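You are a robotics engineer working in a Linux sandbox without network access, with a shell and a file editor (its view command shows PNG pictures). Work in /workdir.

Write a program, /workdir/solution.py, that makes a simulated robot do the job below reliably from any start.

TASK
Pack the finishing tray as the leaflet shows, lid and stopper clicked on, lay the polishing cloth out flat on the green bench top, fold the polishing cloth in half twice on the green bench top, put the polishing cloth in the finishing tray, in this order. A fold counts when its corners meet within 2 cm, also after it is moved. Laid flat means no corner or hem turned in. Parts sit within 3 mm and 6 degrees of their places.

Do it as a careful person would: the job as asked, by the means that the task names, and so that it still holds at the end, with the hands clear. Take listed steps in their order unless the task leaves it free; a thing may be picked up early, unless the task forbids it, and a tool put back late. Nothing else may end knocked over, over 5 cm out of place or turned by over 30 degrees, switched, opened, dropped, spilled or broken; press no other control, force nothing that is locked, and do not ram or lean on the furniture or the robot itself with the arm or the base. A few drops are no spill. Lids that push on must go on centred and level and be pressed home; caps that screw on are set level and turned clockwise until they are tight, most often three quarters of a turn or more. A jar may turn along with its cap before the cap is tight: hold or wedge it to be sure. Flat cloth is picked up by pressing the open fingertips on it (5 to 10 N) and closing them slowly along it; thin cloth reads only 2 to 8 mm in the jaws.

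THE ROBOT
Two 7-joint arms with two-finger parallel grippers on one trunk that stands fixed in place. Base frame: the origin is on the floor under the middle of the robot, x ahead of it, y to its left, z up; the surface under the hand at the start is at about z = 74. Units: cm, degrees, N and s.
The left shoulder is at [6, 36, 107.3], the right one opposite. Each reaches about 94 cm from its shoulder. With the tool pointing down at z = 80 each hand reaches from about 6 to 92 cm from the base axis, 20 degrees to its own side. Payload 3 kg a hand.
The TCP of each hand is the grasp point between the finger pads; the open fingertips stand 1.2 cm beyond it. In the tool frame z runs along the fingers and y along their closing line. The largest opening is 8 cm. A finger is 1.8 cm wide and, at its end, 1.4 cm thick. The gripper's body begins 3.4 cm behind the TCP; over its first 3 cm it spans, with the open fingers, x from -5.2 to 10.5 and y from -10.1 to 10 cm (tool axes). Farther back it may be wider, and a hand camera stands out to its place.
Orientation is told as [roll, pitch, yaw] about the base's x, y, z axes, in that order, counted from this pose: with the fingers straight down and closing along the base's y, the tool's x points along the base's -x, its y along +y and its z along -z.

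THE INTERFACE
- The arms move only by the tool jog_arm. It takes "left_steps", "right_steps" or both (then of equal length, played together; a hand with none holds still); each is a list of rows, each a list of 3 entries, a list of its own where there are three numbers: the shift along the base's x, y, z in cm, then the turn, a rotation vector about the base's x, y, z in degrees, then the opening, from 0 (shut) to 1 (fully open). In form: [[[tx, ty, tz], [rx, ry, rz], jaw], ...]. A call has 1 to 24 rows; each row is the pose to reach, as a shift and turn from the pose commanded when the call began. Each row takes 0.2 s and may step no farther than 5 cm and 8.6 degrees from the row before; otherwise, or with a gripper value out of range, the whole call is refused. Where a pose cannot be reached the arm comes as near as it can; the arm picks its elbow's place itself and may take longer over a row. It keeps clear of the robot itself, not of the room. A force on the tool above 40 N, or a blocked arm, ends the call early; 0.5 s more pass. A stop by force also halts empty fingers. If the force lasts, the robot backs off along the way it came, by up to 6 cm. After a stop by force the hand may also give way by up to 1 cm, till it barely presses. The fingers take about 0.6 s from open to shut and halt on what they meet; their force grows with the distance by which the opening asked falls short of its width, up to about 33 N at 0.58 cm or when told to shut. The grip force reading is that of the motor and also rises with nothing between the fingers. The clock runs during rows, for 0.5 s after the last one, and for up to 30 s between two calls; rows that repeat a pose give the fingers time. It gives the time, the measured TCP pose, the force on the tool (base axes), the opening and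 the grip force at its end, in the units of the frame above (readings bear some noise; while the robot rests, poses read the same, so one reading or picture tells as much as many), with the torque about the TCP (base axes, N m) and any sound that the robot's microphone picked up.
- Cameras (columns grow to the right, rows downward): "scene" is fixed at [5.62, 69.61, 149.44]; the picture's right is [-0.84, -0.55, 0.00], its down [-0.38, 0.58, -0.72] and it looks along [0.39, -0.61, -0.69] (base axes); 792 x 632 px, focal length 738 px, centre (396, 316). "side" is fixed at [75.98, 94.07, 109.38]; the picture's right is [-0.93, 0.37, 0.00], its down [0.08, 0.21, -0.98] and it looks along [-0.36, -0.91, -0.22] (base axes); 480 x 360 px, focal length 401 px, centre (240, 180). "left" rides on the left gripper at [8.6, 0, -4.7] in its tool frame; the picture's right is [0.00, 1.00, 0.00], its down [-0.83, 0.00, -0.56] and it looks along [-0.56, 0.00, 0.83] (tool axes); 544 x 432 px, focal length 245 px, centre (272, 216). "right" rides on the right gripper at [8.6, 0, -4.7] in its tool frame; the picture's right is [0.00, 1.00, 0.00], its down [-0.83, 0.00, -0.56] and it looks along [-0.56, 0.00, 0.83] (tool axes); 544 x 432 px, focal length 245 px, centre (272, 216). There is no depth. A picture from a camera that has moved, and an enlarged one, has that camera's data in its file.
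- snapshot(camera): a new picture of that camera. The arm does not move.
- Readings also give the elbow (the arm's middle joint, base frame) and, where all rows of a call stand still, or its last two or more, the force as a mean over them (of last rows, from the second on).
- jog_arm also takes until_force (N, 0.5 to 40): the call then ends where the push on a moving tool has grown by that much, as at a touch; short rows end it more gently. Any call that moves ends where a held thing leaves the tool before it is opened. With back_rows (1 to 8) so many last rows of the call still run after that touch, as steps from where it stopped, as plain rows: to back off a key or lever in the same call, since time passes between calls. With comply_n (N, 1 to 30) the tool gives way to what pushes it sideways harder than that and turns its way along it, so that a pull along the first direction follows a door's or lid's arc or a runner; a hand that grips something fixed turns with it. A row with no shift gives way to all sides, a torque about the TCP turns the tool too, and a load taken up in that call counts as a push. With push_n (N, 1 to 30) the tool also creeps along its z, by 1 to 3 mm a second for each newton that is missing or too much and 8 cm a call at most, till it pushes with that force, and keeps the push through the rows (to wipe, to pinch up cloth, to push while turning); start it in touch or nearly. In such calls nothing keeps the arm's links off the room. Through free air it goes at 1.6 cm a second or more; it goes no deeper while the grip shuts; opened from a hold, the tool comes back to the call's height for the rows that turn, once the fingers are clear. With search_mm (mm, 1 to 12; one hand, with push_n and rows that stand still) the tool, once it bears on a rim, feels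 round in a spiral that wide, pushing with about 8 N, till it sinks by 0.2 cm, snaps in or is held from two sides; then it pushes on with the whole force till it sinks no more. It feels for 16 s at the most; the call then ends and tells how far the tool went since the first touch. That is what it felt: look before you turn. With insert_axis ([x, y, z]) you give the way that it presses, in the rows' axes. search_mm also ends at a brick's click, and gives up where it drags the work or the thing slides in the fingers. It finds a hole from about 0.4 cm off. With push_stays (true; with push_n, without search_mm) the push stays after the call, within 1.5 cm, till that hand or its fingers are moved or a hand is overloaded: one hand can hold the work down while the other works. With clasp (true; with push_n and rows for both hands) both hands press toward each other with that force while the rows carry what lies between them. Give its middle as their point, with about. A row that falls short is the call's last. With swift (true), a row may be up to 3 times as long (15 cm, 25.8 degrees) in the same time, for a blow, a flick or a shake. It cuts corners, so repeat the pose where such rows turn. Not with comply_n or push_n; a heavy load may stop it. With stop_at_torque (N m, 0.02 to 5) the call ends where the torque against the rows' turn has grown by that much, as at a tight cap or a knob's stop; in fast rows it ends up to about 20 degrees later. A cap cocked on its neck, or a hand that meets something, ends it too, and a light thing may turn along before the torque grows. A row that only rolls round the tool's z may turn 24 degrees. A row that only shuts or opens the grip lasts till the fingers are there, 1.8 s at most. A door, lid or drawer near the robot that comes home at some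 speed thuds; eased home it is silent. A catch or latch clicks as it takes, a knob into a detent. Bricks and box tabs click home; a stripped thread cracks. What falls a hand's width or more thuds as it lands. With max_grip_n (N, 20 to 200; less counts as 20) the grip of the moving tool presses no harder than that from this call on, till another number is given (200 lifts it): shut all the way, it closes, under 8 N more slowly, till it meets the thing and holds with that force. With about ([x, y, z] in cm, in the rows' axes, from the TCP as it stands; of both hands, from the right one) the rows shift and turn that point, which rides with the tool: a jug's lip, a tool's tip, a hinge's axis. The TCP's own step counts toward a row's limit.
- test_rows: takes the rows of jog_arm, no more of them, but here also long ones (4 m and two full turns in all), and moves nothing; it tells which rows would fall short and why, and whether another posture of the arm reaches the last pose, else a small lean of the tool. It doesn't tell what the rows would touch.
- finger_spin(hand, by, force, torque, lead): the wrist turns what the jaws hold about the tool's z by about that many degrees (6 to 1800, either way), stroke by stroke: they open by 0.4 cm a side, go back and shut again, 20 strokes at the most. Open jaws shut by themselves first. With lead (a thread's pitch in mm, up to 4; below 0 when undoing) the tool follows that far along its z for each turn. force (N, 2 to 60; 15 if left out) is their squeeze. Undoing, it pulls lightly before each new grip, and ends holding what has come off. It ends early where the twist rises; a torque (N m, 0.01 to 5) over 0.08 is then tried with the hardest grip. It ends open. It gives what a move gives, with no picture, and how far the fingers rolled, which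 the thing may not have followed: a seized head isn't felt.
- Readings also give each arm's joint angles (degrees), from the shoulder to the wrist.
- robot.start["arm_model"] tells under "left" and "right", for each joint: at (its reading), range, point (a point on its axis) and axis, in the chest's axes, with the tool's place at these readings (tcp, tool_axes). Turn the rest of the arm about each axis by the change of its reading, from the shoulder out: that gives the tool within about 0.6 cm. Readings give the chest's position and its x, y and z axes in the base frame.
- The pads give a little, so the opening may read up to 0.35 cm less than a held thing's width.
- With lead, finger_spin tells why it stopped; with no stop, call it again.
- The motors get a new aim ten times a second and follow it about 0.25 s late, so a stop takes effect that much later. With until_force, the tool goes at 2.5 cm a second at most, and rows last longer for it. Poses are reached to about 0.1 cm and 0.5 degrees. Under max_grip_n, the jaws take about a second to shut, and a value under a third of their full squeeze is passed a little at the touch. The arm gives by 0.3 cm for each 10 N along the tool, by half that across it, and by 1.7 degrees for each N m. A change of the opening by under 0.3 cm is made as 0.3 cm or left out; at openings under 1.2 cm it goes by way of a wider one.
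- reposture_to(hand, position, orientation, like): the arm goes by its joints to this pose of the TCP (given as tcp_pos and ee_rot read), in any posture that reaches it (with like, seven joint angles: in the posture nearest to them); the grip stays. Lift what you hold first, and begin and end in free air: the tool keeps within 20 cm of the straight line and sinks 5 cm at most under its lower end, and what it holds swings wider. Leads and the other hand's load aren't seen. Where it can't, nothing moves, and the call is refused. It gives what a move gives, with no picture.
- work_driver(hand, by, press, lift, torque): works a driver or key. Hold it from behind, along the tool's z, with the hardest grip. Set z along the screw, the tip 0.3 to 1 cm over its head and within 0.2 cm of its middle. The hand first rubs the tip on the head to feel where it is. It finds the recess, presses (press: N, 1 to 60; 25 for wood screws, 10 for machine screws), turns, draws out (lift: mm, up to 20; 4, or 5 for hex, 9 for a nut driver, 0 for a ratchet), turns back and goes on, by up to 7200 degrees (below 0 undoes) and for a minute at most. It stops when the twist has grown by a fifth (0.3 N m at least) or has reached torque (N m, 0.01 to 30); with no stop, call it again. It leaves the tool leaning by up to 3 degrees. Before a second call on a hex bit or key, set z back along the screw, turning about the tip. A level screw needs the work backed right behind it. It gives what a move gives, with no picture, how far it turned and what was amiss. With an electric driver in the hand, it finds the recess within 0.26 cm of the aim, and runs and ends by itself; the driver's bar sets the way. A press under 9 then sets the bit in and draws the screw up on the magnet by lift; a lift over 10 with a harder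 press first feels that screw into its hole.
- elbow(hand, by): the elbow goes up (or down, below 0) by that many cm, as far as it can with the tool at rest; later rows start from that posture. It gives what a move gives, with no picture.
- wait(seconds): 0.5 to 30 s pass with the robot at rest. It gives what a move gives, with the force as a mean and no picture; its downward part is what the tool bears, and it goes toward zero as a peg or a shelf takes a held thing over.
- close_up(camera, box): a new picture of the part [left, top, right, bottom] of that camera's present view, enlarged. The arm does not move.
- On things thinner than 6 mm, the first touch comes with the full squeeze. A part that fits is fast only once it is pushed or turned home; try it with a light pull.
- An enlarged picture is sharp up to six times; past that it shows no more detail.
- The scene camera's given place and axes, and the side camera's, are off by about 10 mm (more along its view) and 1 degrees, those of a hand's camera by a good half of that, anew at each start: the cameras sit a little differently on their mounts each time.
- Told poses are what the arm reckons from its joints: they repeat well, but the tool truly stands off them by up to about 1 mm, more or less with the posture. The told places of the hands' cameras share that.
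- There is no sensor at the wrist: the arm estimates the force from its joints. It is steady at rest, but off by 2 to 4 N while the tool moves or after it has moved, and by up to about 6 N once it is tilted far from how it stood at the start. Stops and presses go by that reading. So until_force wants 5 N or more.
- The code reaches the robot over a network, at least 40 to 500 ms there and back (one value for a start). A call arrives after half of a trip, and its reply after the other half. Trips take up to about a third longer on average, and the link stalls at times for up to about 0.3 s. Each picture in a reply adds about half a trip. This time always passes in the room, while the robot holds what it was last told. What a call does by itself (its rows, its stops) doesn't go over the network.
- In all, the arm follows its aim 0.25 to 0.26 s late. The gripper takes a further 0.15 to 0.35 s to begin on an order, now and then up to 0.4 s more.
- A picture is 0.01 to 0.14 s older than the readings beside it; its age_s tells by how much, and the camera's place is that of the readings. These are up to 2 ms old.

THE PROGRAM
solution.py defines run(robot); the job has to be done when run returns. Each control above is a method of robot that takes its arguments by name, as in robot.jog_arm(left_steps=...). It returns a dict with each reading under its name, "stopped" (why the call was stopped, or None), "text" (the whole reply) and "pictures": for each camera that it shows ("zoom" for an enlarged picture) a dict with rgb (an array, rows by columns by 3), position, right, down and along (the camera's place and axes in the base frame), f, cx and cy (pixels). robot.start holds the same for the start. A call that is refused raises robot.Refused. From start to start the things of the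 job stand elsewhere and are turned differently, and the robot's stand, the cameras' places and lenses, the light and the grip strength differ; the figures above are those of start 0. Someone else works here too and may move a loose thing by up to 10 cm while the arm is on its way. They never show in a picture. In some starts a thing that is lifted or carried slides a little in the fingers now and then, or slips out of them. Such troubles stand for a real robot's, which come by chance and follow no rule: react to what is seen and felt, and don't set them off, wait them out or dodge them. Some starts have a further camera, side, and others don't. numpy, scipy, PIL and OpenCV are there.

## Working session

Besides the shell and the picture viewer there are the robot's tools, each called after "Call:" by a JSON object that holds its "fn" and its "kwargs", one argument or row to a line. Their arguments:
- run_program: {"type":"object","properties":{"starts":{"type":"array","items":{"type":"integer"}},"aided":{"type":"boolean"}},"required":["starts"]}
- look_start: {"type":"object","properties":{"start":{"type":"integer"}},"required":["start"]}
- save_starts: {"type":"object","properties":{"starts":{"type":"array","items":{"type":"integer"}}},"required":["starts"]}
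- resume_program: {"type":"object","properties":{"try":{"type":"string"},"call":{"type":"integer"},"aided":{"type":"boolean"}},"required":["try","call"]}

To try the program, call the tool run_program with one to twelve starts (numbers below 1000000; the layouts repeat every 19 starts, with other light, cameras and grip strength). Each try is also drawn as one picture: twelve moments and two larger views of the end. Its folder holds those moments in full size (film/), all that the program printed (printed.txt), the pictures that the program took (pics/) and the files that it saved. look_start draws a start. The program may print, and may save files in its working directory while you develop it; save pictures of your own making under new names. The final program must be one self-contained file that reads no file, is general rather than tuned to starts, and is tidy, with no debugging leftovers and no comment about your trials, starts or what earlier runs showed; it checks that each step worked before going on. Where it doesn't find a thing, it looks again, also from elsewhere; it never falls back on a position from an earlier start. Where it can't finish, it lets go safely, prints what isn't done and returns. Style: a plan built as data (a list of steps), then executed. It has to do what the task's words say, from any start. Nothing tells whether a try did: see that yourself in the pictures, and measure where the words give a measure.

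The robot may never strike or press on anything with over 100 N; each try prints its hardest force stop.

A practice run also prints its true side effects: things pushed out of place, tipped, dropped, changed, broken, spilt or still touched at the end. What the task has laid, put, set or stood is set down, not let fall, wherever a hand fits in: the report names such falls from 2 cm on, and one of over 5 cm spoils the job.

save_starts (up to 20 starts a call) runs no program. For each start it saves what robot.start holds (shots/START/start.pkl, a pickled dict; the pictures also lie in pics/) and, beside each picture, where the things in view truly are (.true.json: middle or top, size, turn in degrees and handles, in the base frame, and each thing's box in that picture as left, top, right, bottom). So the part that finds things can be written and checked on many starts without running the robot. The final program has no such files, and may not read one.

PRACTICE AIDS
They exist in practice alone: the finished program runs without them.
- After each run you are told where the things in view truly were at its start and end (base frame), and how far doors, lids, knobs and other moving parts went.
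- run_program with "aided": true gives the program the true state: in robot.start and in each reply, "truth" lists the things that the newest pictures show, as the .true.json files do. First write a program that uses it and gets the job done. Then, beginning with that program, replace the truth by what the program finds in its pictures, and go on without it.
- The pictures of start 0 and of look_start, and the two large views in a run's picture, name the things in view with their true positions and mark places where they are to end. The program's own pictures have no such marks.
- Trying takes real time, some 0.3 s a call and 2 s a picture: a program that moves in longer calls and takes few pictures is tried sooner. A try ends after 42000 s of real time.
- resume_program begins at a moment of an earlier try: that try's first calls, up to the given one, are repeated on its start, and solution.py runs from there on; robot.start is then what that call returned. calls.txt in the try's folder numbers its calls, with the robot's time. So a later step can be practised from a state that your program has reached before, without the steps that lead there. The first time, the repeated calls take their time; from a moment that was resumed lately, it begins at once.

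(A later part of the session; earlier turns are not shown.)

View /workdir/v/a.png

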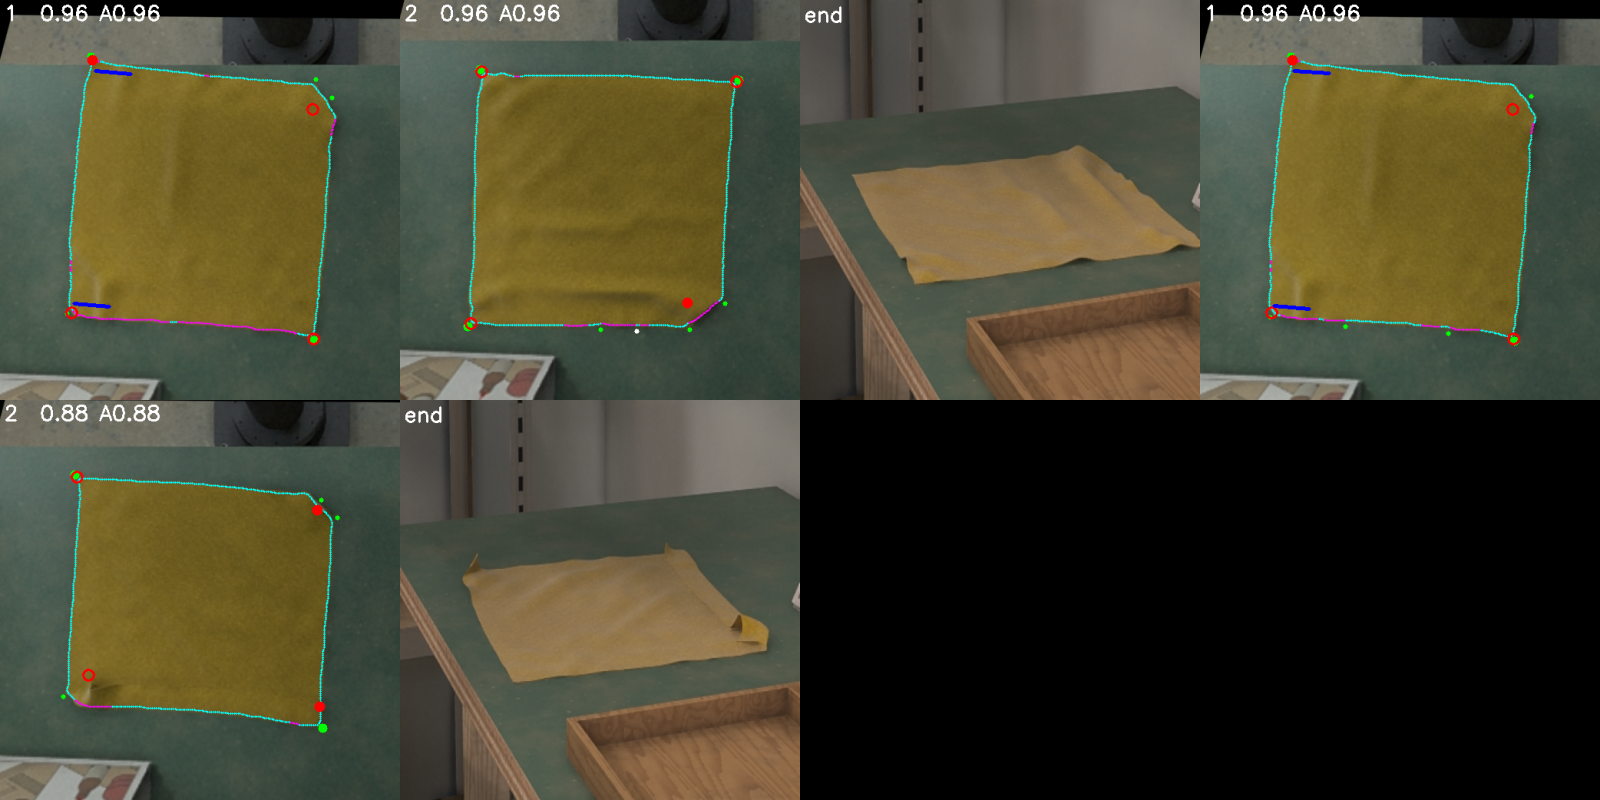

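```bash
cd /workdir && ls && wc -l src/* && cat build.sh && cat src/h_cloth.py
```

```text
__pycache__
build.sh
crop.py
dev.py
ed.py
exp
folder.txt
last.sh
lg.sh
pics
runs
sheet.py
shots
show.sh
solution.py
src
src_old1
src_old2
src_old3
src_old4
start0
t1.py
t10.py
t11.py
t12.py
t13.py
t2.py
t3.py
t4.py
t5.py
t6.py
t7.py
t8.py
t9.py
v
variant.txt
variants.txt
    70 src/a_head.py
   201 src/b_rig.py
   101 src/c_see.py
   320 src/d_parts.py
   249 src/e_bench.py
   385 src/f_pack.py
   192 src/g_sheet.py
   337 src/h_cloth.py
   168 src/i_fold.py
    59 src/j_plan.py
  2082 total
#!/bin/bash
# usage: build.sh [experiment file]
cd /workdir
cat src/[a-y]_*.py > solution.py
if [ -n "$1" ]; then cat exp/common.py "$1" >> solution.py; else cat src/z_*.py >> solution.py; fi
python3 -m py_compile solution.py && wc -l solution.py


# ---------------------------------------------------------------- handling the cloth

PINCH_OPENING = 4.2
PINCH_FORCE = 6.0
FINGER_STEP = 0.34
LEAST_FORCE = 3.2
HANG_Z = 117.0
NEAREST_X = 16.0
ROUNDS = 14


@dataclass
class Pinch:
    """A pose for the open fingertips on the cloth, and how far inside the hem that is."""
    cost: float
    position: np.ndarray
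    axes: np.ndarray
    opening: float = PINCH_OPENING
    inside: float = 0.0
    drift: np.ndarray = 0.0


@dataclass
class Lift:
    """Pinches for both hands on one hem; once that is swung square, the hands lay it away (1) or toward (-1) the robot."""
    cost: float
    pinches: dict
    spin: float
    way: int
    whole: bool


def fingertips_at(xy, axes):
    """The TCP's position when the fingertips rest on the cloth at this point."""
    return at(xy - TIP * axes[:2, 2], BENCH_Z + 0.1 + tip_height(axes))


def finger_drop(axes, opening):
    """How far the TCP stands above the lower of the opened fingers."""
    return tip_height(axes) + (opening / 2 + 1.4) * abs(axes[2, 1])


class ClothHands:
    """Looking at the cloth, pinching it up and laying it down."""

    def __init__(self, site):
        self.site, self.rig = site, site.rig
        self.where = self.outline = None
        self.tare, self.missed = {}, []

    @property
    def front(self):
        return self.site.bench[0][0]

    @property
    def back(self):
        return self.site.leaflet[:, 0].min()

    @property
    def middle(self):
        return np.array([(self.front + self.back) / 2, max(0.0, self.site.tray.foot[1] + 38)])

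    def look(self):
        """Measure the cloth from four pictures."""
        site = self.site
        if self.where is None:
            self.where = site.heap[:, :2].mean(0) if len(site.heap) else self.middle
            site.heap = np.zeros((0, 3))
        x, y = min(self.where[0], 56.0), float(np.clip(self.where[1], -8, 14))
        views = [view for back, z, pitch in ((0, 119, 21), (18, 117, -2)) for view in site.views_from(
            {h: eye_pose([max(x - back, 22), y + 18 * SIDE[h], z], 0, pitch) for h in HANDS})]
        self.outline = Outline(views, site)
        self.where = self.outline.centre
        note(self.rig, views, self.outline)
        return self.outline

    def poses_at(self, hand, xy, yaws, opening):
        """The ways in which the hand can set its fingertips down here with one of these yaws."""
        obstacles, found = self.site.obstacles(), []
        obstacles = obstacles[np.linalg.norm(obstacles[:, :2] - xy, axis=1) < 35]
        for yaw in yaws:
            for pitch in (0, 15, -15, 30):
                axes = tool(yaw, pitch)
                position = fingertips_at(xy, axes)
                cramped = max(0.0, 34.0 - stretch(hand, position, axes))
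                if (cramped < 7.0 and reachable(hand, position, axes)
                        and (not len(obstacles) or clearance(obstacles, position, axes, opening) > 0.8)):
                    cost = abs(pitch) / 30 + abs(twist(hand, position, axes) + 10) / 150 + cramped / 3
                    found.append(Pinch(cost, position, axes, opening))
        return found

    def pinches(self, hand, target, inward, margin=0.1):
        """Pinches near this point of the edge that have both fingertips that far inside the cloth, best first."""
        outline, found = self.outline, []
        offsets = Grid((-8, -8), (8, 8), 0.2).points(0)[..., :2].reshape(-1, 2)
        offsets = offsets[outline.depth(target + offsets @ [inward, across(inward)]) > 0.8 + margin]
        centres = target + offsets @ [inward, across(inward)]
        opening = PINCH_OPENING + 0.8 * any(np.linalg.norm(target - xy) < 7 for xy in self.missed)
        spans = np.array([[x, side * y] for side in (1, -1) for x in (-0.9, 0.9) for y in (0.8, opening / 2, opening / 2 + 1.5)])
        shunned = sum(2.0 * (np.linalg.norm(centres - xy, axis=1) < 1.5) for xy in self.missed)
        for yaw in bearing(inward) + np.arange(-67.5, 91, 22.5):
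            prints = centres[:, None] + spans @ [heading(yaw), heading(yaw + 90)]
            cost = (np.abs(offsets) @ [0.6, 0.35] + 1.2 * np.maximum(outline.height(prints).max(1) - LOW, 0)
                    + shunned + 100 * ((outline.depth(prints) < margin) | ~self.site.open_bench(prints)).any(1))
            if cost.min(initial=100) < 100:
                best = int(np.argmin(cost))
                found += [Pinch(pose.cost + cost[best], pose.position, pose.axes, opening, offsets[best, 0])
                          for pose in self.poses_at(hand, centres[best], (yaw, yaw + 180), opening)]
        return sorted(found, key=lambda pinch: pinch.cost)

    def lean(self, hand, position, axes, line=LEFTWARD):
        """The least angle by which the tool must lean about this line for the arm's reach and the leaflet's sake."""
        backdrop = self.site.backdrop()
        return next((a for a in (0, 8, -8, 16, -16, 24, -24, 32, -32, 40, -40)
                     if stretch(hand, position, turn(line, a) @ axes) > NEAREST + 1.0
                     and clearance(backdrop, position, turn(line, a) @ axes, PINCH_OPENING) > 0.8), 45)

    def lay_end(self, way):
        """The x at which the held hem comes down."""
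        return max(self.back - 4.5, self.front + 33.5) if way > 0 else max(self.back - 35.5, self.front + 2.5)

    def lifts(self, first, second, top_only):
        """The best way to lift the cloth by two anchors for each way of sharing them between the hands.

        Fingertips that keep off the edge take the top layer only, which opens a doubled cloth.
        """
        outline, span = self.outline, np.linalg.norm(second.point - first.point)
        if (outline.centre - first.point) @ across(second.point - first.point) < 0:
            first, second = second, first
        inward, promise = across(unit(second.point - first.point)), outline.promise(first, second)
        for way, ends in ((-1, (first, second)), (1, (second, first))):
            spin = wrap(90 - bearing(ends[0].point - ends[1].point))
            if abs(spin) > 115:
                continue
            options = {h: [] for h in HANDS}
            for h, end in zip(HANDS, ends):
                landing = np.array([self.lay_end(way), self.middle[1] + SIDE[h] * (span / 2 - 3), BENCH_Z + 2])
                for pinch in self.pinches(h, end.point, inward, 1.5 if top_only and end.angle > 65 else 0.1):
                    yaw = yaw_of(h, pinch.axes) + spin
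                    if -185 < SIDE[h] * yaw < 50 and len(options[h]) < 24:
                        pinch.cost += abs(self.lean(h, landing, tool(yaw))) / 16 + (promise > 0.8) * abs(wrap(yaw, 180)) / 20
                        options[h].append(pinch)
            for a, b in sorted(product(*options.values()), key=lambda pair: pair[0].cost + pair[1].cost):
                if arms_apart((a.position, a.axes), (b.position, b.axes)):
                    yield Lift(a.cost + b.cost + abs(spin) / 90 - 40 * promise, {"left": a, "right": b}, spin, way, promise > 0.8)
                    break

    def best_lift(self, top_only):
        outline, best = self.outline, None
        pairs = [pair for pair in combinations(outline.anchors(), 2) if np.linalg.norm(pair[0].point - pair[1].point) > 12.5]
        for pair in sorted(pairs, key=lambda pair: -outline.promise(*pair))[:12]:
            if best is not None and 4 - 40 * outline.promise(*pair) > best.cost:
                break
            best = min(filter(None, [best, *self.lifts(*pair, top_only)]), key=lambda lift: lift.cost, default=None)
        return best

    def touch(self, pinches):
        """Set the fingertips down on the cloth; whether they got to their places."""
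        rig, legs = self.rig, {}
        mark(rig, pinches)
        for h, pinch in pinches.items():
            wide, jaw = at(pinch.position[:2] + [-3, 6 * SIDE[h] * (len(pinches) - 1)], 101.0), pinch.opening / FULL_OPEN
            legs[h] = [((rig.pos(h) + wide) / 2, between(h, rig.axes(h), pinch.axes, 0.5), jaw), (wide, pinch.axes, jaw),
                       (at(pinch.position, 85.0), pinch.axes, jaw)]
        rig.follow(legs)
        rig.raise_elbows()
        rig.follow({h: [(pinch.position + UP * 1.5, pinch.axes, None)] for h, pinch in pinches.items()}, step=1.5)
        if any(np.linalg.norm((rig.pos(h) - pinch.position)[:2]) > 1.0 for h, pinch in pinches.items()):
            return False
        self.tare = {h: float(np.clip(rig.force(h)[2], -1.5, 1.5)) for h in pinches}
        for h, pinch in pinches.items():
            rig.move(h, pinch.position + UP * 0.05, pinch.axes, step=0.3, until_force=6.0)
        return True

    def press(self, strokes, force=PINCH_FORCE):
        """Keep the fingertips pressed down through {hand: [(shift, opening), ...]}; a tightly folded arm presses less."""
        rig = self.rig
        gentle = min(np.interp(stretch(h, rig.pos(h), rig.axes(h)), (28, 42), (LEAST_FORCE, 10.0)) + self.tare[h] for h in strokes)
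        force = max(min(force, gentle), LEAST_FORCE + max(self.tare[h] for h in strokes))
        return rig.follow({h: [(rig.pos(h) + shift, None, width / FULL_OPEN) for shift, width in stroke]
                           for h, stroke in strokes.items()}, push_n=force)

    def pinch(self, pinches, force=PINCH_FORCE):
        """Press the open fingertips on the cloth and close them along it; whether every hand holds it."""
        rig = self.rig
        if self.touch(pinches):
            for _ in range(3):
                widths = {h: rig.width(h) for h in pinches if rig.width(h) > 0.9}
                if not widths:
                    break
                shut = np.r_[[0.0] * 4, np.linspace(0, 1, int(min(widths.values()) / FINGER_STEP) + 1), 1, 1, 1]
                if not self.press({h: [(before * width * pinches[h].drift + 0.02 * (k % 2) * rig.axes(h)[:, 0], (1 - now) * width)
                                       for k, (before, now) in enumerate(zip(shut, shut[1:]))]
                                   for h, width in widths.items()}, force)["stopped"]:
                    break
                force = LEAST_FORCE
            log("pinch", *["%s stretch %.0f tare %.1f z %.2f w %.2f" % (h, stretch(h, rig.pos(h), rig.axes(h)), self.tare[h], rig.pos(h)[2] - pinches[h].position[2], rig.width(h)) for h in pinches])
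            rig.follow({h: [(rig.pos(h) + UP * 2.5, None, 0.0)] for h in pinches}, step=1.5)
        missed = [pinch.position[:2] for h, pinch in pinches.items() if not self.holds(h)]
        self.missed = missed and self.missed + missed
        return not missed

    def holds(self, hand):
        return 0.08 < self.rig.width(hand) < 1.8

    def release(self, hands=HANDS, opening=PINCH_OPENING):
        """Open the hands just over the bench, and lift them."""
        rig, jaw = self.rig, opening / FULL_OPEN
        low = {h: at(rig.pos(h), max(rig.pos(h)[2], BENCH_Z + 0.6 + finger_drop(rig.axes(h), opening))) for h in hands}
        rig.follow({h: [(low[h], None, jaw / 2), (None, None, jaw), (None, None, jaw), (None, None, jaw),
                        (low[h] + UP * 8, None, None)] for h in hands}, step=2.0)

    def trail(self):
        """Lift the cloth by a corner or tip and draw it far along the bench, so that its lowest corner trails."""
        rig, site, outline = self.rig, self.site, self.outline
        for anchor in sorted(outline.anchors(), key=lambda anchor: anchor.angle - 100 * (anchor.corner + anchor.hem)):
            options = self.pinches("left", anchor.point, anchor.inward)
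            if options:
                break
        else:
            raise Trouble("no edge of the cloth is within reach")
        site.park("right")
        if not self.pinch({"left": options[0]}):
            return self.release(["left"])
        x = float(np.clip(self.back - 18, 39, 52))
        end = np.array([x, min(site.bench[1][1] - 6, 40.0), BENCH_Z + 2.5])
        start, axes = np.array([x, max(site.tray.foot[1] + 20, end[1] - 58), 119.0]), tool(-90, -35)
        while stretch("left", start, axes) > FARTHEST - 2:
            start[1] += 1.0
        here = rig.pos("left")
        rig.follow({"left": [(at((here + [x, here[1], 0]) / 2, 100), None, None),
                             (np.array([x, min(here[1], 15), 121]), between("left", rig.axes("left"), tool(-90), 0.5), None),
                             (start, axes, None), (start + [0, 12, -7], None, None),
                             (end + [0, -8, 2], tool(-90), None), (end, None, None)]}, step=3.5)
        self.release(["left"])
        self.where = end[:2] - [0, 22]

    def hang(self, lift):
        """Lift the hem, swing it square and pull it taut; the distance between the hands."""
        rig = self.rig
        held = {h: rig.pos(h) for h in HANDS}
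        centre, gap = (held["left"] + held["right"]) / 2, np.linalg.norm(held["left"] - held["right"])
        top = at(self.middle, HANG_Z)
        rig.follow({h: [(at((centre + top) / 2 + turn(UP, lift.spin / 2) @ (held[h] - centre), 100),
                         turn(UP, lift.spin / 2) @ rig.axes(h), None),
                        (top + [0, SIDE[h] * gap / 2, 0], turn(UP, lift.spin) @ rig.axes(h), None)] for h in HANDS}, step=2.5)
        rig.raise_elbows()
        for _ in range(3):
            taut = rig.follow({h: [(rig.pos(h) + [0, np.clip(21 - gap / 2, 0.5, 5.5) * SIDE[h], 0], None, None)] for h in HANDS},
                              step=0.25, until_force=5.0)["stopped"]
            gap = np.linalg.norm(rig.pos("left") - rig.pos("right"))
            if taut or gap > 41 or not all(map(self.holds, HANDS)):
                break
        rel(rig, "hang gap %.1f" % gap, picture=True)
        return gap - 0.9

    def lay(self, lift, gap):
        """Lower the hanging cloth while drawing it along, so that it comes down from its lower hem on."""
        rig, way, end = self.rig, lift.way, self.lay_end(lift.way)
        length = CLOTH_SIDE - 0.5 - np.mean([pinch.inside for pinch in lift.pinches.values()])
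        start = max(self.front - 4, NEAREST_X) if way > 0 else self.back - 1
        profile = [(start - way, HANG_Z - BENCH_Z - TIP), (start, length + 1), (start + 3 * way, length - 3),
                   (start + 10 * way, length - 9), (start + 20 * way, length - 17.5), (end - 7 * way, 6.5), (end - 2 * way, 2.5)]
        paths = {h: [] for h in HANDS}
        for h in HANDS:
            upright = tool(yaw_of(h, rig.axes(h))) if gap > 22 else rig.axes(h)
            for x, height in profile + [(end, 0.7)]:
                position = np.array([x, self.middle[1] + SIDE[h] * gap / 2, BENCH_Z + TIP + height])
                axes = turn(LEFTWARD, self.lean(h, position, upright)) @ upright
                paths[h].append((position + UP * (finger_drop(axes, 0.3) - TIP), axes, None))
        rig.follow({h: paths[h][:1] for h in HANDS}, step=2.5)
        rig.call("wait", seconds=1.0)
        rig.follow({h: paths[h][1:-1] for h in HANDS}, step=2.5)
        self.where = self.middle
        if not (lift.whole and all(abs(rig.axes(h)[1, 1]) > 0.9 and self.holds(h) for h in HANDS)):
            rig.follow({h: paths[h][-1:] for h in HANDS}, step=1.0)
            return self.release()
        rig.follow({h: [(paths[h][-1][0] - [way, 2 * SIDE[h], 0], paths[h][-1][1], None), paths[h][-1]] for h in HANDS}, step=0.7)
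        self.tare = {h: float(np.clip(rig.force(h)[2], -1.5, 1.5)) for h in HANDS}
        rig.follow({h: [(rig.pos(h) - UP * 0.55, None, None)] for h in HANDS}, step=0.3)
        shares = np.r_[0, 0, np.linspace(0, 1, 9), 1]
        self.press({h: [(LEFTWARD * SIDE[h] * 0.4 * width, width) for width in shares * (lift.pinches[h].opening + 0.4)]
                    for h in HANDS}, LEAST_FORCE)
        rig.follow({h: [(rig.pos(h) + UP * 8, None, PINCH_OPENING / FULL_OPEN)] for h in HANDS}, step=1.5)

    def smooth(self):
        """Press a fingertip on each corner of the slackest hem and draw them out; whether that could be done."""
        rig, quad = self.rig, self.outline.quad()
        sides = np.linalg.norm(np.roll(quad, -1, 0) - quad, axis=1)
        first = 1 if sides[1] < sides[3] + 0.5 else 3
        corners, fixed = quad[[first, (first + 1) % 4]], quad[[first - 1, (first + 2) % 4]]
        along = unit(fixed[1] - fixed[0])
        inward = across(along)
        goals = fixed.mean(0) - inward * (CLOTH_SIDE + 0.4) + np.outer([-1, 1], along) * (CLOTH_SIDE / 2 + 0.4)
        pinches, shifts = {}, {}
        for h, k in zip(HANDS, np.argsort(-corners[:, 1])):
            spot = corners[k] + 1.3 * inward + 1.5 * (1 - 2 * k) * along
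            options = self.poses_at(h, spot, (bearing(inward), bearing(-inward)), 0.0)
            if not options:
                return False
            pinches[h], shifts[h] = min(options, key=lambda pinch: pinch.cost), goals[k] - corners[k]
        if not self.touch(pinches):
            return False
        shares = np.r_[[0.0] * 4, np.linspace(0, 1, 12)]
        self.press({h: [(share * at(shifts[h], 0), 0.0) for share in shares] for h in HANDS}, LEAST_FORCE)
        rig.follow({h: [(rig.pos(h) + UP * 6, None, None)] for h in HANDS}, step=1.5)
        return True

    def spread(self):
        """Work the cloth open, each time lifting it by the two points that promise most, until it lies flat."""
        widest, stalled, smoothings = 0.0, 0, 0
        for _ in range(ROUNDS):
            outline = self.look()
            if outline.is_flat():
                return
            if outline.is_open() and smoothings < 2 and self.smooth():
                tag("smooth")
                smoothings += 1
                continue
            stalled = 0 if outline.openness > min(widest + 0.04, 0.75) else stalled + 1
            widest, smoothings = max(widest, outline.openness), 0
            liftable = stalled < 4 and outline.centre[0] < self.back - 6
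            lift = self.best_lift(stalled % 2 == 1 and not self.missed) if liftable else None
            if lift is None:
                tag("trail")
                widest = 0.0
                self.trail()
            elif self.pinch(lift.pinches):
                tag(("away" if lift.way > 0 else "toward") + "W" * int(lift.whole) + " %.0f" % lift.cost)
                self.lay(lift, self.hang(lift))
            else:
                tag("miss")
                self.release()
        if not self.look().is_flat():
            raise Trouble("the cloth does not lie flat")
```

```bash
cd /workdir && cat exp/e1.py exp/common.py exp/f1.py exp/c1.py; cat show.sh ed.py
```

```text
def final(self, side, way, overlap=0.5, lean=0, mode="drift", high=0.5, fwd=3.0, w=4.2, tests=(), flip=False):
    rig, o = self.rig, self.outline; q = o.quad()
    ends = {"right": (q[0], q[1]), "left": (q[2], q[3]), "near": (q[3], q[0]), "far": (q[1], q[2])}[side]
    inward = across(unit(ends[1] - ends[0]))
    if way > 0: ends = ends[::-1]
    line = unit(ends[0] - ends[1]); spin = wrap(90 - bearing(line)); pins = {}
    for h, c in zip(HANDS, ends):
        out = SIDE[h] * line
        spot = o.rim(c + inward * (overlap + w / 2) - 6 * out, out) - 1.0 * out
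        yaws = [y for y in (bearing(out), bearing(-out)) if -185 < SIDE[h] * (yaw_of(h, tool(y)) + spin) < 50]
        p = min(self.poses_at(h, spot, yaws, w), key=lambda p: p.cost); p.inside = overlap + w; pins[h] = p
    if not self.pinch(pins): return self.release()
    lift = Lift(0, pins, spin, way, True); gap = self.hang(lift) + 0.5
    length = CLOTH_SIDE - overlap - w
    P0 = {h: rig.pos(h) for h in HANDS}
    for t in tests:
        if t[0] == "shake":
            d = np.array(t[1], float)
            rig.call("jog_arm", **{h + "_steps": [[(d * s).tolist(), [0, 0, 0], 0.0] for s in t[2]] for h in HANDS}, swift=True)
        else:
            a, b = (self.back - 3, self.front + 4)[::t[2]]
            rig.follow({h: [(np.array([x, P0[h][1], z]), None, None) for x, z in ((a, 75.2 + length + 2), (a - 5 * t[2], 75.2 + length - t[1] / 2), (a - 11 * t[2], 75.2 + length - t[1]), (b, 75.2 + length - t[1]), (P0[h][0], P0[h][2]))] for h in HANDS}, step=3.0)
        rig.call("wait", seconds=1.5); rel(rig, str(t[:2])); zoom(rig, at(self.middle, 95), str(t[:2]), "side", 20)
    if tests: raise SystemError
    if flip: way = -way
    start = max(self.front - 4, NEAREST_X) if way > 0 else self.back - 1
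    end = self.front + 1.5 + overlap + w if way < 0 else self.front + 2 + length
    profile = [(start - way, HANG_Z - BENCH_Z - TIP), (start, length + 1), (start + 3 * way, length - 2),
               (start + 10 * way, length - 7), (start + 18 * way, length - 14.5), (end - 6 * way, 6.0), (end - 2 * way, 2.0), (end, high)]
    if way > 0: profile[1:5] = [(start, length - 6), (start + 5, length - 10), (start + 12, length - 15), (start + 18, length - 18)]
    paths = {h: [] for h in HANDS}
    for h in HANDS:
        upright = tool(yaw_of(h, rig.axes(h)))
        for k, (x, height) in enumerate(profile):
            position = np.array([x, self.middle[1] + SIDE[h] * gap / 2, BENCH_Z + TIP + height])
            axes = turn(LEFTWARD, -way * lean * min(1, (k - 3) / 2) if k > 3 and lean else self.lean(h, position, upright)) @ upright
            paths[h].append((position + UP * (finger_drop(axes, 0.3) - TIP), axes, None))
    rig.follow({h: paths[h][:1] for h in HANDS}, step=2.5); rig.call("wait", seconds=1.0)
    rig.follow({h: paths[h][1:] for h in HANDS}, step=2.0)
    P = {h: paths[h][-1] for h in HANDS}; ws = np.r_[np.arange(0.6, w + 0.7, 0.5)]
    if mode == "drift":
        def pose(h, x, f): return (at(P[h][0] + AHEAD * way * (x / 2 + f), BENCH_Z + high + finger_drop(P[h][1], x)), None, x / 8)
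        rig.follow({h: [pose(h, x, 0) for x in ws] + [pose(h, ws[-1], f) for f in np.linspace(0, fwd, 8)] for h in HANDS})
    else:
        self.tare = {h: float(np.clip(rig.force(h)[2], -1.5, 1.5)) for h in HANDS}
        rig.follow({h: [(at(rig.pos(h), BENCH_Z + TIP + 0.15), None, None)] for h in HANDS}, step=0.3)
        W = np.r_[0, 0, 0, 0, ws, ws[-1], ws[-1]]
        self.press({h: [(AHEAD * way * a / 2 + 0.02 * (k % 2) * LEFTWARD, b) for k, (a, b) in enumerate(zip(W, W[1:]))] for h in HANDS}, LEAST_FORCE)
    rig.follow({h: [(rig.pos(h) + UP * 8, None, None)] for h in HANDS}, step=1.5)
    self.where = self.middle
def run(robot):
    rig, site, pk = resume(robot, open("/workdir/folder.txt").read().strip())
    ch = Folder(site); ch.where = ch.middle; ch.look()
    V = eval(open("/workdir/variants.txt").read()); v = V[variant() % len(V)]; log("variant", v)
    try:
        final(ch, **v); o = ch.look(); zoom(rig, at(ch.middle, 75), "end", "side", 22)
        if o.is_open() and not o.is_flat(): ch.smooth(); ch.look()
    except SystemError: pass


import pickle, time, os, traceback
np.set_printoptions(precision=2, suppress=True, linewidth=200)
def truth(rig, name):
    for t in getattr(rig, "last_truth", [])[::-1]:
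        if t["name"] == name and "centre" in t: return {k: v for k, v in t.items() if k not in ("name", "box", "size", "corners")}
_call = Rig.call
def _logged(self, name, **a):
    t0 = time.time()
    r = _call(self, name, **a)
    self.n = getattr(self, "n", 0) + 1
    if "truth" in r:
        old = getattr(self, "last_truth", list(self.robot.start.get("truth", [])))
        self.last_truth = list({(t["name"], "top" in t): t for t in old + r["truth"]}.values())
    if name not in ("snapshot", "close_up", "test_rows"):
        hs = [h for h in HANDS if h + "_steps" in a or a.get("hand") == h] or HANDS
        extra = {k[:25]: v for k, v in r.items() if not k.startswith(("left", "right", "chest", "stop")) and k not in ("text", "truth", "pictures", "time_s")}
        log("#%d %s t=%.0f (%.0fs)" % (self.n, name.replace("jog_arm", ""), r.get("time_s", 0), time.time() - t0),
              *["%s %s %s w%.2f F%s e%.0f" % (h[0], r[h + "_tcp_pos"], [round(v) for v in r[h + "_ee_rot"]], r[h + "_grip_width"], r[h + "_wrist_force"], lean(self, h)) for h in hs],
              (r["stopped"] or "").replace("the force on the tool changed by as much as", "TOUCH")[:75], extra or "")
    return r
Rig.call = _logged
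def lean(rig, h):
    wrist = rig.pos(h) - 20.7 * rig.axes(h)[:, 2] - SHOULDER[h]
    return SIDE[h] * (np.array(rig.state[h + "_elbow"]) - SHOULDER[h])[:2] @ across(unit(wrist[:2]))
def dump(name, obj):
    pickle.dump(obj, open(name + ".pkl", "wb"))
def raw(view):
    return dict(rgb=view.rgb, f=view.f, cx=view.centre[0] + .5, cy=view.centre[1] + .5, position=view.told_pos,
                right=view.told_axes[:, 0], down=view.told_axes[:, 1], along=view.told_axes[:, 2])
_logf = open("log.txt", "a")
def log(*a):
    print(*a, file=_logf, flush=True)
def save_site(site):
    rig = site.rig
    dump("site", dict(corr=rig.correction, gain=rig.gain, bench=site.bench, leaflet=site.leaflet, tray=(site.tray.foot, site.tray.yaw), n=rig.n, lens=rig.lens, side="side" in rig.robot.start["pictures"]))
def resume(robot, folder, packed=PARTS):
    S = pickle.load(open("/workdir/runs/%s/site.pkl" % folder, "rb"))
    r = robot.wait(seconds=0.5)
    L = {h: (v["f"], v["centre"]) if isinstance(v, dict) else v for h, v in S["lens"].items()}
    r["pictures"] = {h: dict(f=L[h][0], cx=L[h][1][0], cy=L[h][1][1]) for h in HANDS}
    if S.get("side", True): r["pictures"]["side"] = None
    robot.start = r
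    rig = Rig(robot); rig.last_truth = r.get("truth", []); rig.n = 1
    for h in HANDS:
        if rig.width(h) < 1.5: rig.jaw[h] = 0.0
    rig.correction, rig.gain = S["corr"], S["gain"]
    site = Workplace(rig); site.bench, site.leaflet, site.tray = S["bench"], S["leaflet"], Place(*S["tray"])
    pk = Packer(site); pk.packed = list(packed)
    for p in packed: site.places[p] = pk.home(p)
    dump("site", S)
    return rig, site, pk
def shot(rig, im):
    rig.shots = getattr(rig, "shots", 0) + 1
    cv2.imwrite("shot_%02d.png" % rig.shots, im[:, :, ::-1])
def picture(view, o, t, tag):
    g = Grid(o.centre - 26, o.centre + 26, 0.1); im = view.sample(view.rgb, g.points(74.1)).copy()
    P = lambda p: tuple(int(v) for v in g.cells(p)[::-1])
    for p, r in zip(o.edge, o.raised): cv2.circle(im, P(p), 1, (0, 255, 255) if r < LOW else (255, 0, 255), -1)
    for an in o.anchors(): cv2.circle(im, P(an.point - 0.8 * an.inward), int(3 + 4 * an.corner), (0, 255, 0) if an.hem > .5 else (255, 255, 255), -1)
    if t:
        for k, p in enumerate(t["own_corners"]):
            cv2.circle(im, P(np.array(p)), 7, (255, 0, 0), 2 if p[2] < 74.4 else -1)
        tag += " %.2f" % t["lies_open"]
    cv2.putText(im, tag + " A%.2f" % o.openness, (5, 26), 0, 0.9, (255, 255, 255), 2)
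    return im
def draw(rig, view, o, tag):
    shot(rig, picture(view, o, truth(rig, "polishing cloth"), tag)); rig.marked = rig.shots
def cloth_line(rig, tag):
    t = truth(rig, "polishing cloth")
    if t is None: return log("CLOTH #%d" % rig.n, tag)
    C = np.array(t["own_corners"]); D = sorted(np.linalg.norm(a - b) for i, a in enumerate(C) for b in C[:i])
    log("CLOTH #%d" % rig.n, tag, " ".join("%.1f,%.1f,%.1f" % (c[0], c[1], c[2] - 74) for c in C), "| pairs %.1f %.1f" % tuple(D[:2]) if D[-1] > 15 else "| spread %.1f" % D[-1], "top %.1f open %.2f" % (t["top_z"] - 74, t["lies_open"]))
_tag = [""]
def tag(t): _tag[0] = t; log("move", t)
def note(rig, views, o):
    tag = _tag[0]; _tag[0] = ""
    rig.looks = getattr(rig, "looks", 0) + 1
    q = o.quad(); cloth_line(rig, "look%d %s A%.2f slack %.1f ext %s" % (rig.looks, tag, o.openness, o.slack(), extent(o.edge).round(1)))
    dump("look_%02d" % rig.looks, dict(views=[(raw(v), rig.correction[h]) for v, h in zip(views, HANDS * 2)], truth=truth(rig, "polishing cloth"), tag=tag))
    draw(rig, views[0], o, "%d %s" % (rig.looks, tag)); rig.last_o = o
def mark(rig, poses):
    poses = {h: (p.position, p.axes) for h, p in poses.items()}
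    log("poses", [(h, np.round(p, 1), round(yaw_of(h, a)), np.round(a[:, 2], 2)) for h, (p, a) in poses.items()])
    if not hasattr(rig, "last_o"): return
    f = "shot_%02d.png" % rig.marked; im = cv2.imread(f); g = Grid(rig.last_o.centre - 26, rig.last_o.centre + 26, 0.1)
    for p, a in poses.values():
        ends = [tuple(int(v) for v in g.cells(p + s * 2.3 * a[:, 1])[::-1]) for s in (1, -1)]
        cv2.line(im, *ends, (255, 0, 0), 4)
    cv2.imwrite(f, im)
def variant():
    f = "/workdir/variant.txt"; k = int(open(f).read()); open(f, "w").write(str(k + 1)); return k
def keep(rig, view, point, tag=""):
    g = Grid(point[:2] - 20.8, point[:2] + 20.8, 0.08); im = view.sample(view.rgb, g.points(point[2]))[:521, :521].copy(); t = truth(rig, "polishing cloth")
    for k, p in enumerate(t["own_corners"] if t else []):
        q = g.cells(np.array(p)); cv2.circle(im, (int(q[1]), int(q[0])), 6, (255, 0, 0), 2)
    cloth_line(rig, tag); rig.trays = getattr(rig, "trays", 0) + 1
    dump("tray_%02d" % rig.trays, dict(view=(raw(view), rig.correction["right"]), truth=t))
    cv2.putText(im, tag, (5, 28), 0, 0.9, (255, 255, 255), 2)
    shot(rig, im)
def rel(rig, tag, cam=None, picture=False):
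    if not getattr(rig, "last_truth", None): return
    view = rig.look(cam or ("side" if "side" in rig.robot.start["pictures"] else "scene"))
    cloth_line(rig, tag)
def in_hand(pk, tag):
    rig = pk.rig; h = pk.grasp.hand
    if not getattr(rig, "last_truth", None): return
    t = truth(rig, pk.part.name)
    mid = pk.offset + pk.attitude[:, 2] * pk.part.height / 2
    log("inhand", tag, pk.part.name, ((np.array(t["centre"]) - rig.pos(h)) @ rig.axes(h) - mid).round(2), "tilt", t["tilt"], "w", rig.width(h))
def pack_all(site, pk, parts=PARTS):
    for part in parts:
        for _ in range(4):
            try:
                pk.pack(part); break
            except Trouble as e:
                print(e); log("TROUBLE", e)
                try: pk.put_aside()
                except Trouble as e2: log("TROUBLE2", e2)
        else: return False
    return True
def zoom(rig, point, tag, cam="scene", half=18):
    v = rig.look(cam); c = v.project(point); r = half * v.f / np.linalg.norm(v.pos - point)
    box = [int(x) for x in (c[0] - r, c[1] - r * .8, c[0] + r, c[1] + r * .8)]
    im = rig.call("close_up", camera=cam, box=box)["pictures"]["zoom"]["rgb"]
    im = cv2.resize(im, (521, 521), interpolation=cv2.INTER_AREA); cv2.putText(im, tag, (5, 28), 0, 0.9, (255, 255, 255), 2); shot(rig, im)
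ROUNDS = 10
def run(robot):
    rig = Rig(robot); rig.last_truth = robot.start.get("truth", [])
    site = Workplace(rig); plan = make_plan(site)
    for s in plan[6:]: s.tries = 1
    try:
        left = execute(robot, plan[:6]); save_site(site); log("PACKED", not left, rig.n)
        if not left: left = execute(robot, plan[6:])
        site.lift_hands(); print("undone", [s.goal for s in left])
    except Exception as e:
        print(traceback.format_exc()[-600:]); log("FAILED", repr(e))
ROUNDS = 10
def run(robot):
    rig, site, pk = resume(robot, open("/workdir/folder.txt").read().strip())
    plan = make_plan(site)
    for s in plan[6:]: s.tries = 1
    try:
        left = execute(robot, plan[6:])
        site.lift_hands(); print("undone", [s.goal for s in left])
    except Exception as e:
        print(traceback.format_exc()[-600:]); log("FAILED", repr(e))
#!/bin/bash
# usage: show.sh N COLS WIDTH [regex] -> cloth lines and sheet of the newest N runs
cd /workdir; R=$(ls runs | tail -$1); for r in $R; do echo "== $r"; grep -E "${4:-CLOTH|^variant|^pinch|limit|FAILED|TROUBLE}" runs/$r/log.txt | cut -c1-190; done; python3 sheet.py $2 $3 $R
def sub(f,a,b,n=1):
    f=f if '/' in f else __import__('glob').glob('/workdir/src/%s*'%f)[0]
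    s=open(f).read(); assert s.count(a)>=1,(f,a); assert n==0 or s.count(a)==1,('many',f,a); open(f,'w').write(s.replace(a,b))
def between(f,a,z,b):
    f=f if '/' in f else __import__('glob').glob('/workdir/src/%s*'%f)[0]
    s=open(f).read(); i=s.index(a); j=s.index(z,i+1) if z else len(s); open(f,'w').write(s[:i]+b+s[j:])
```

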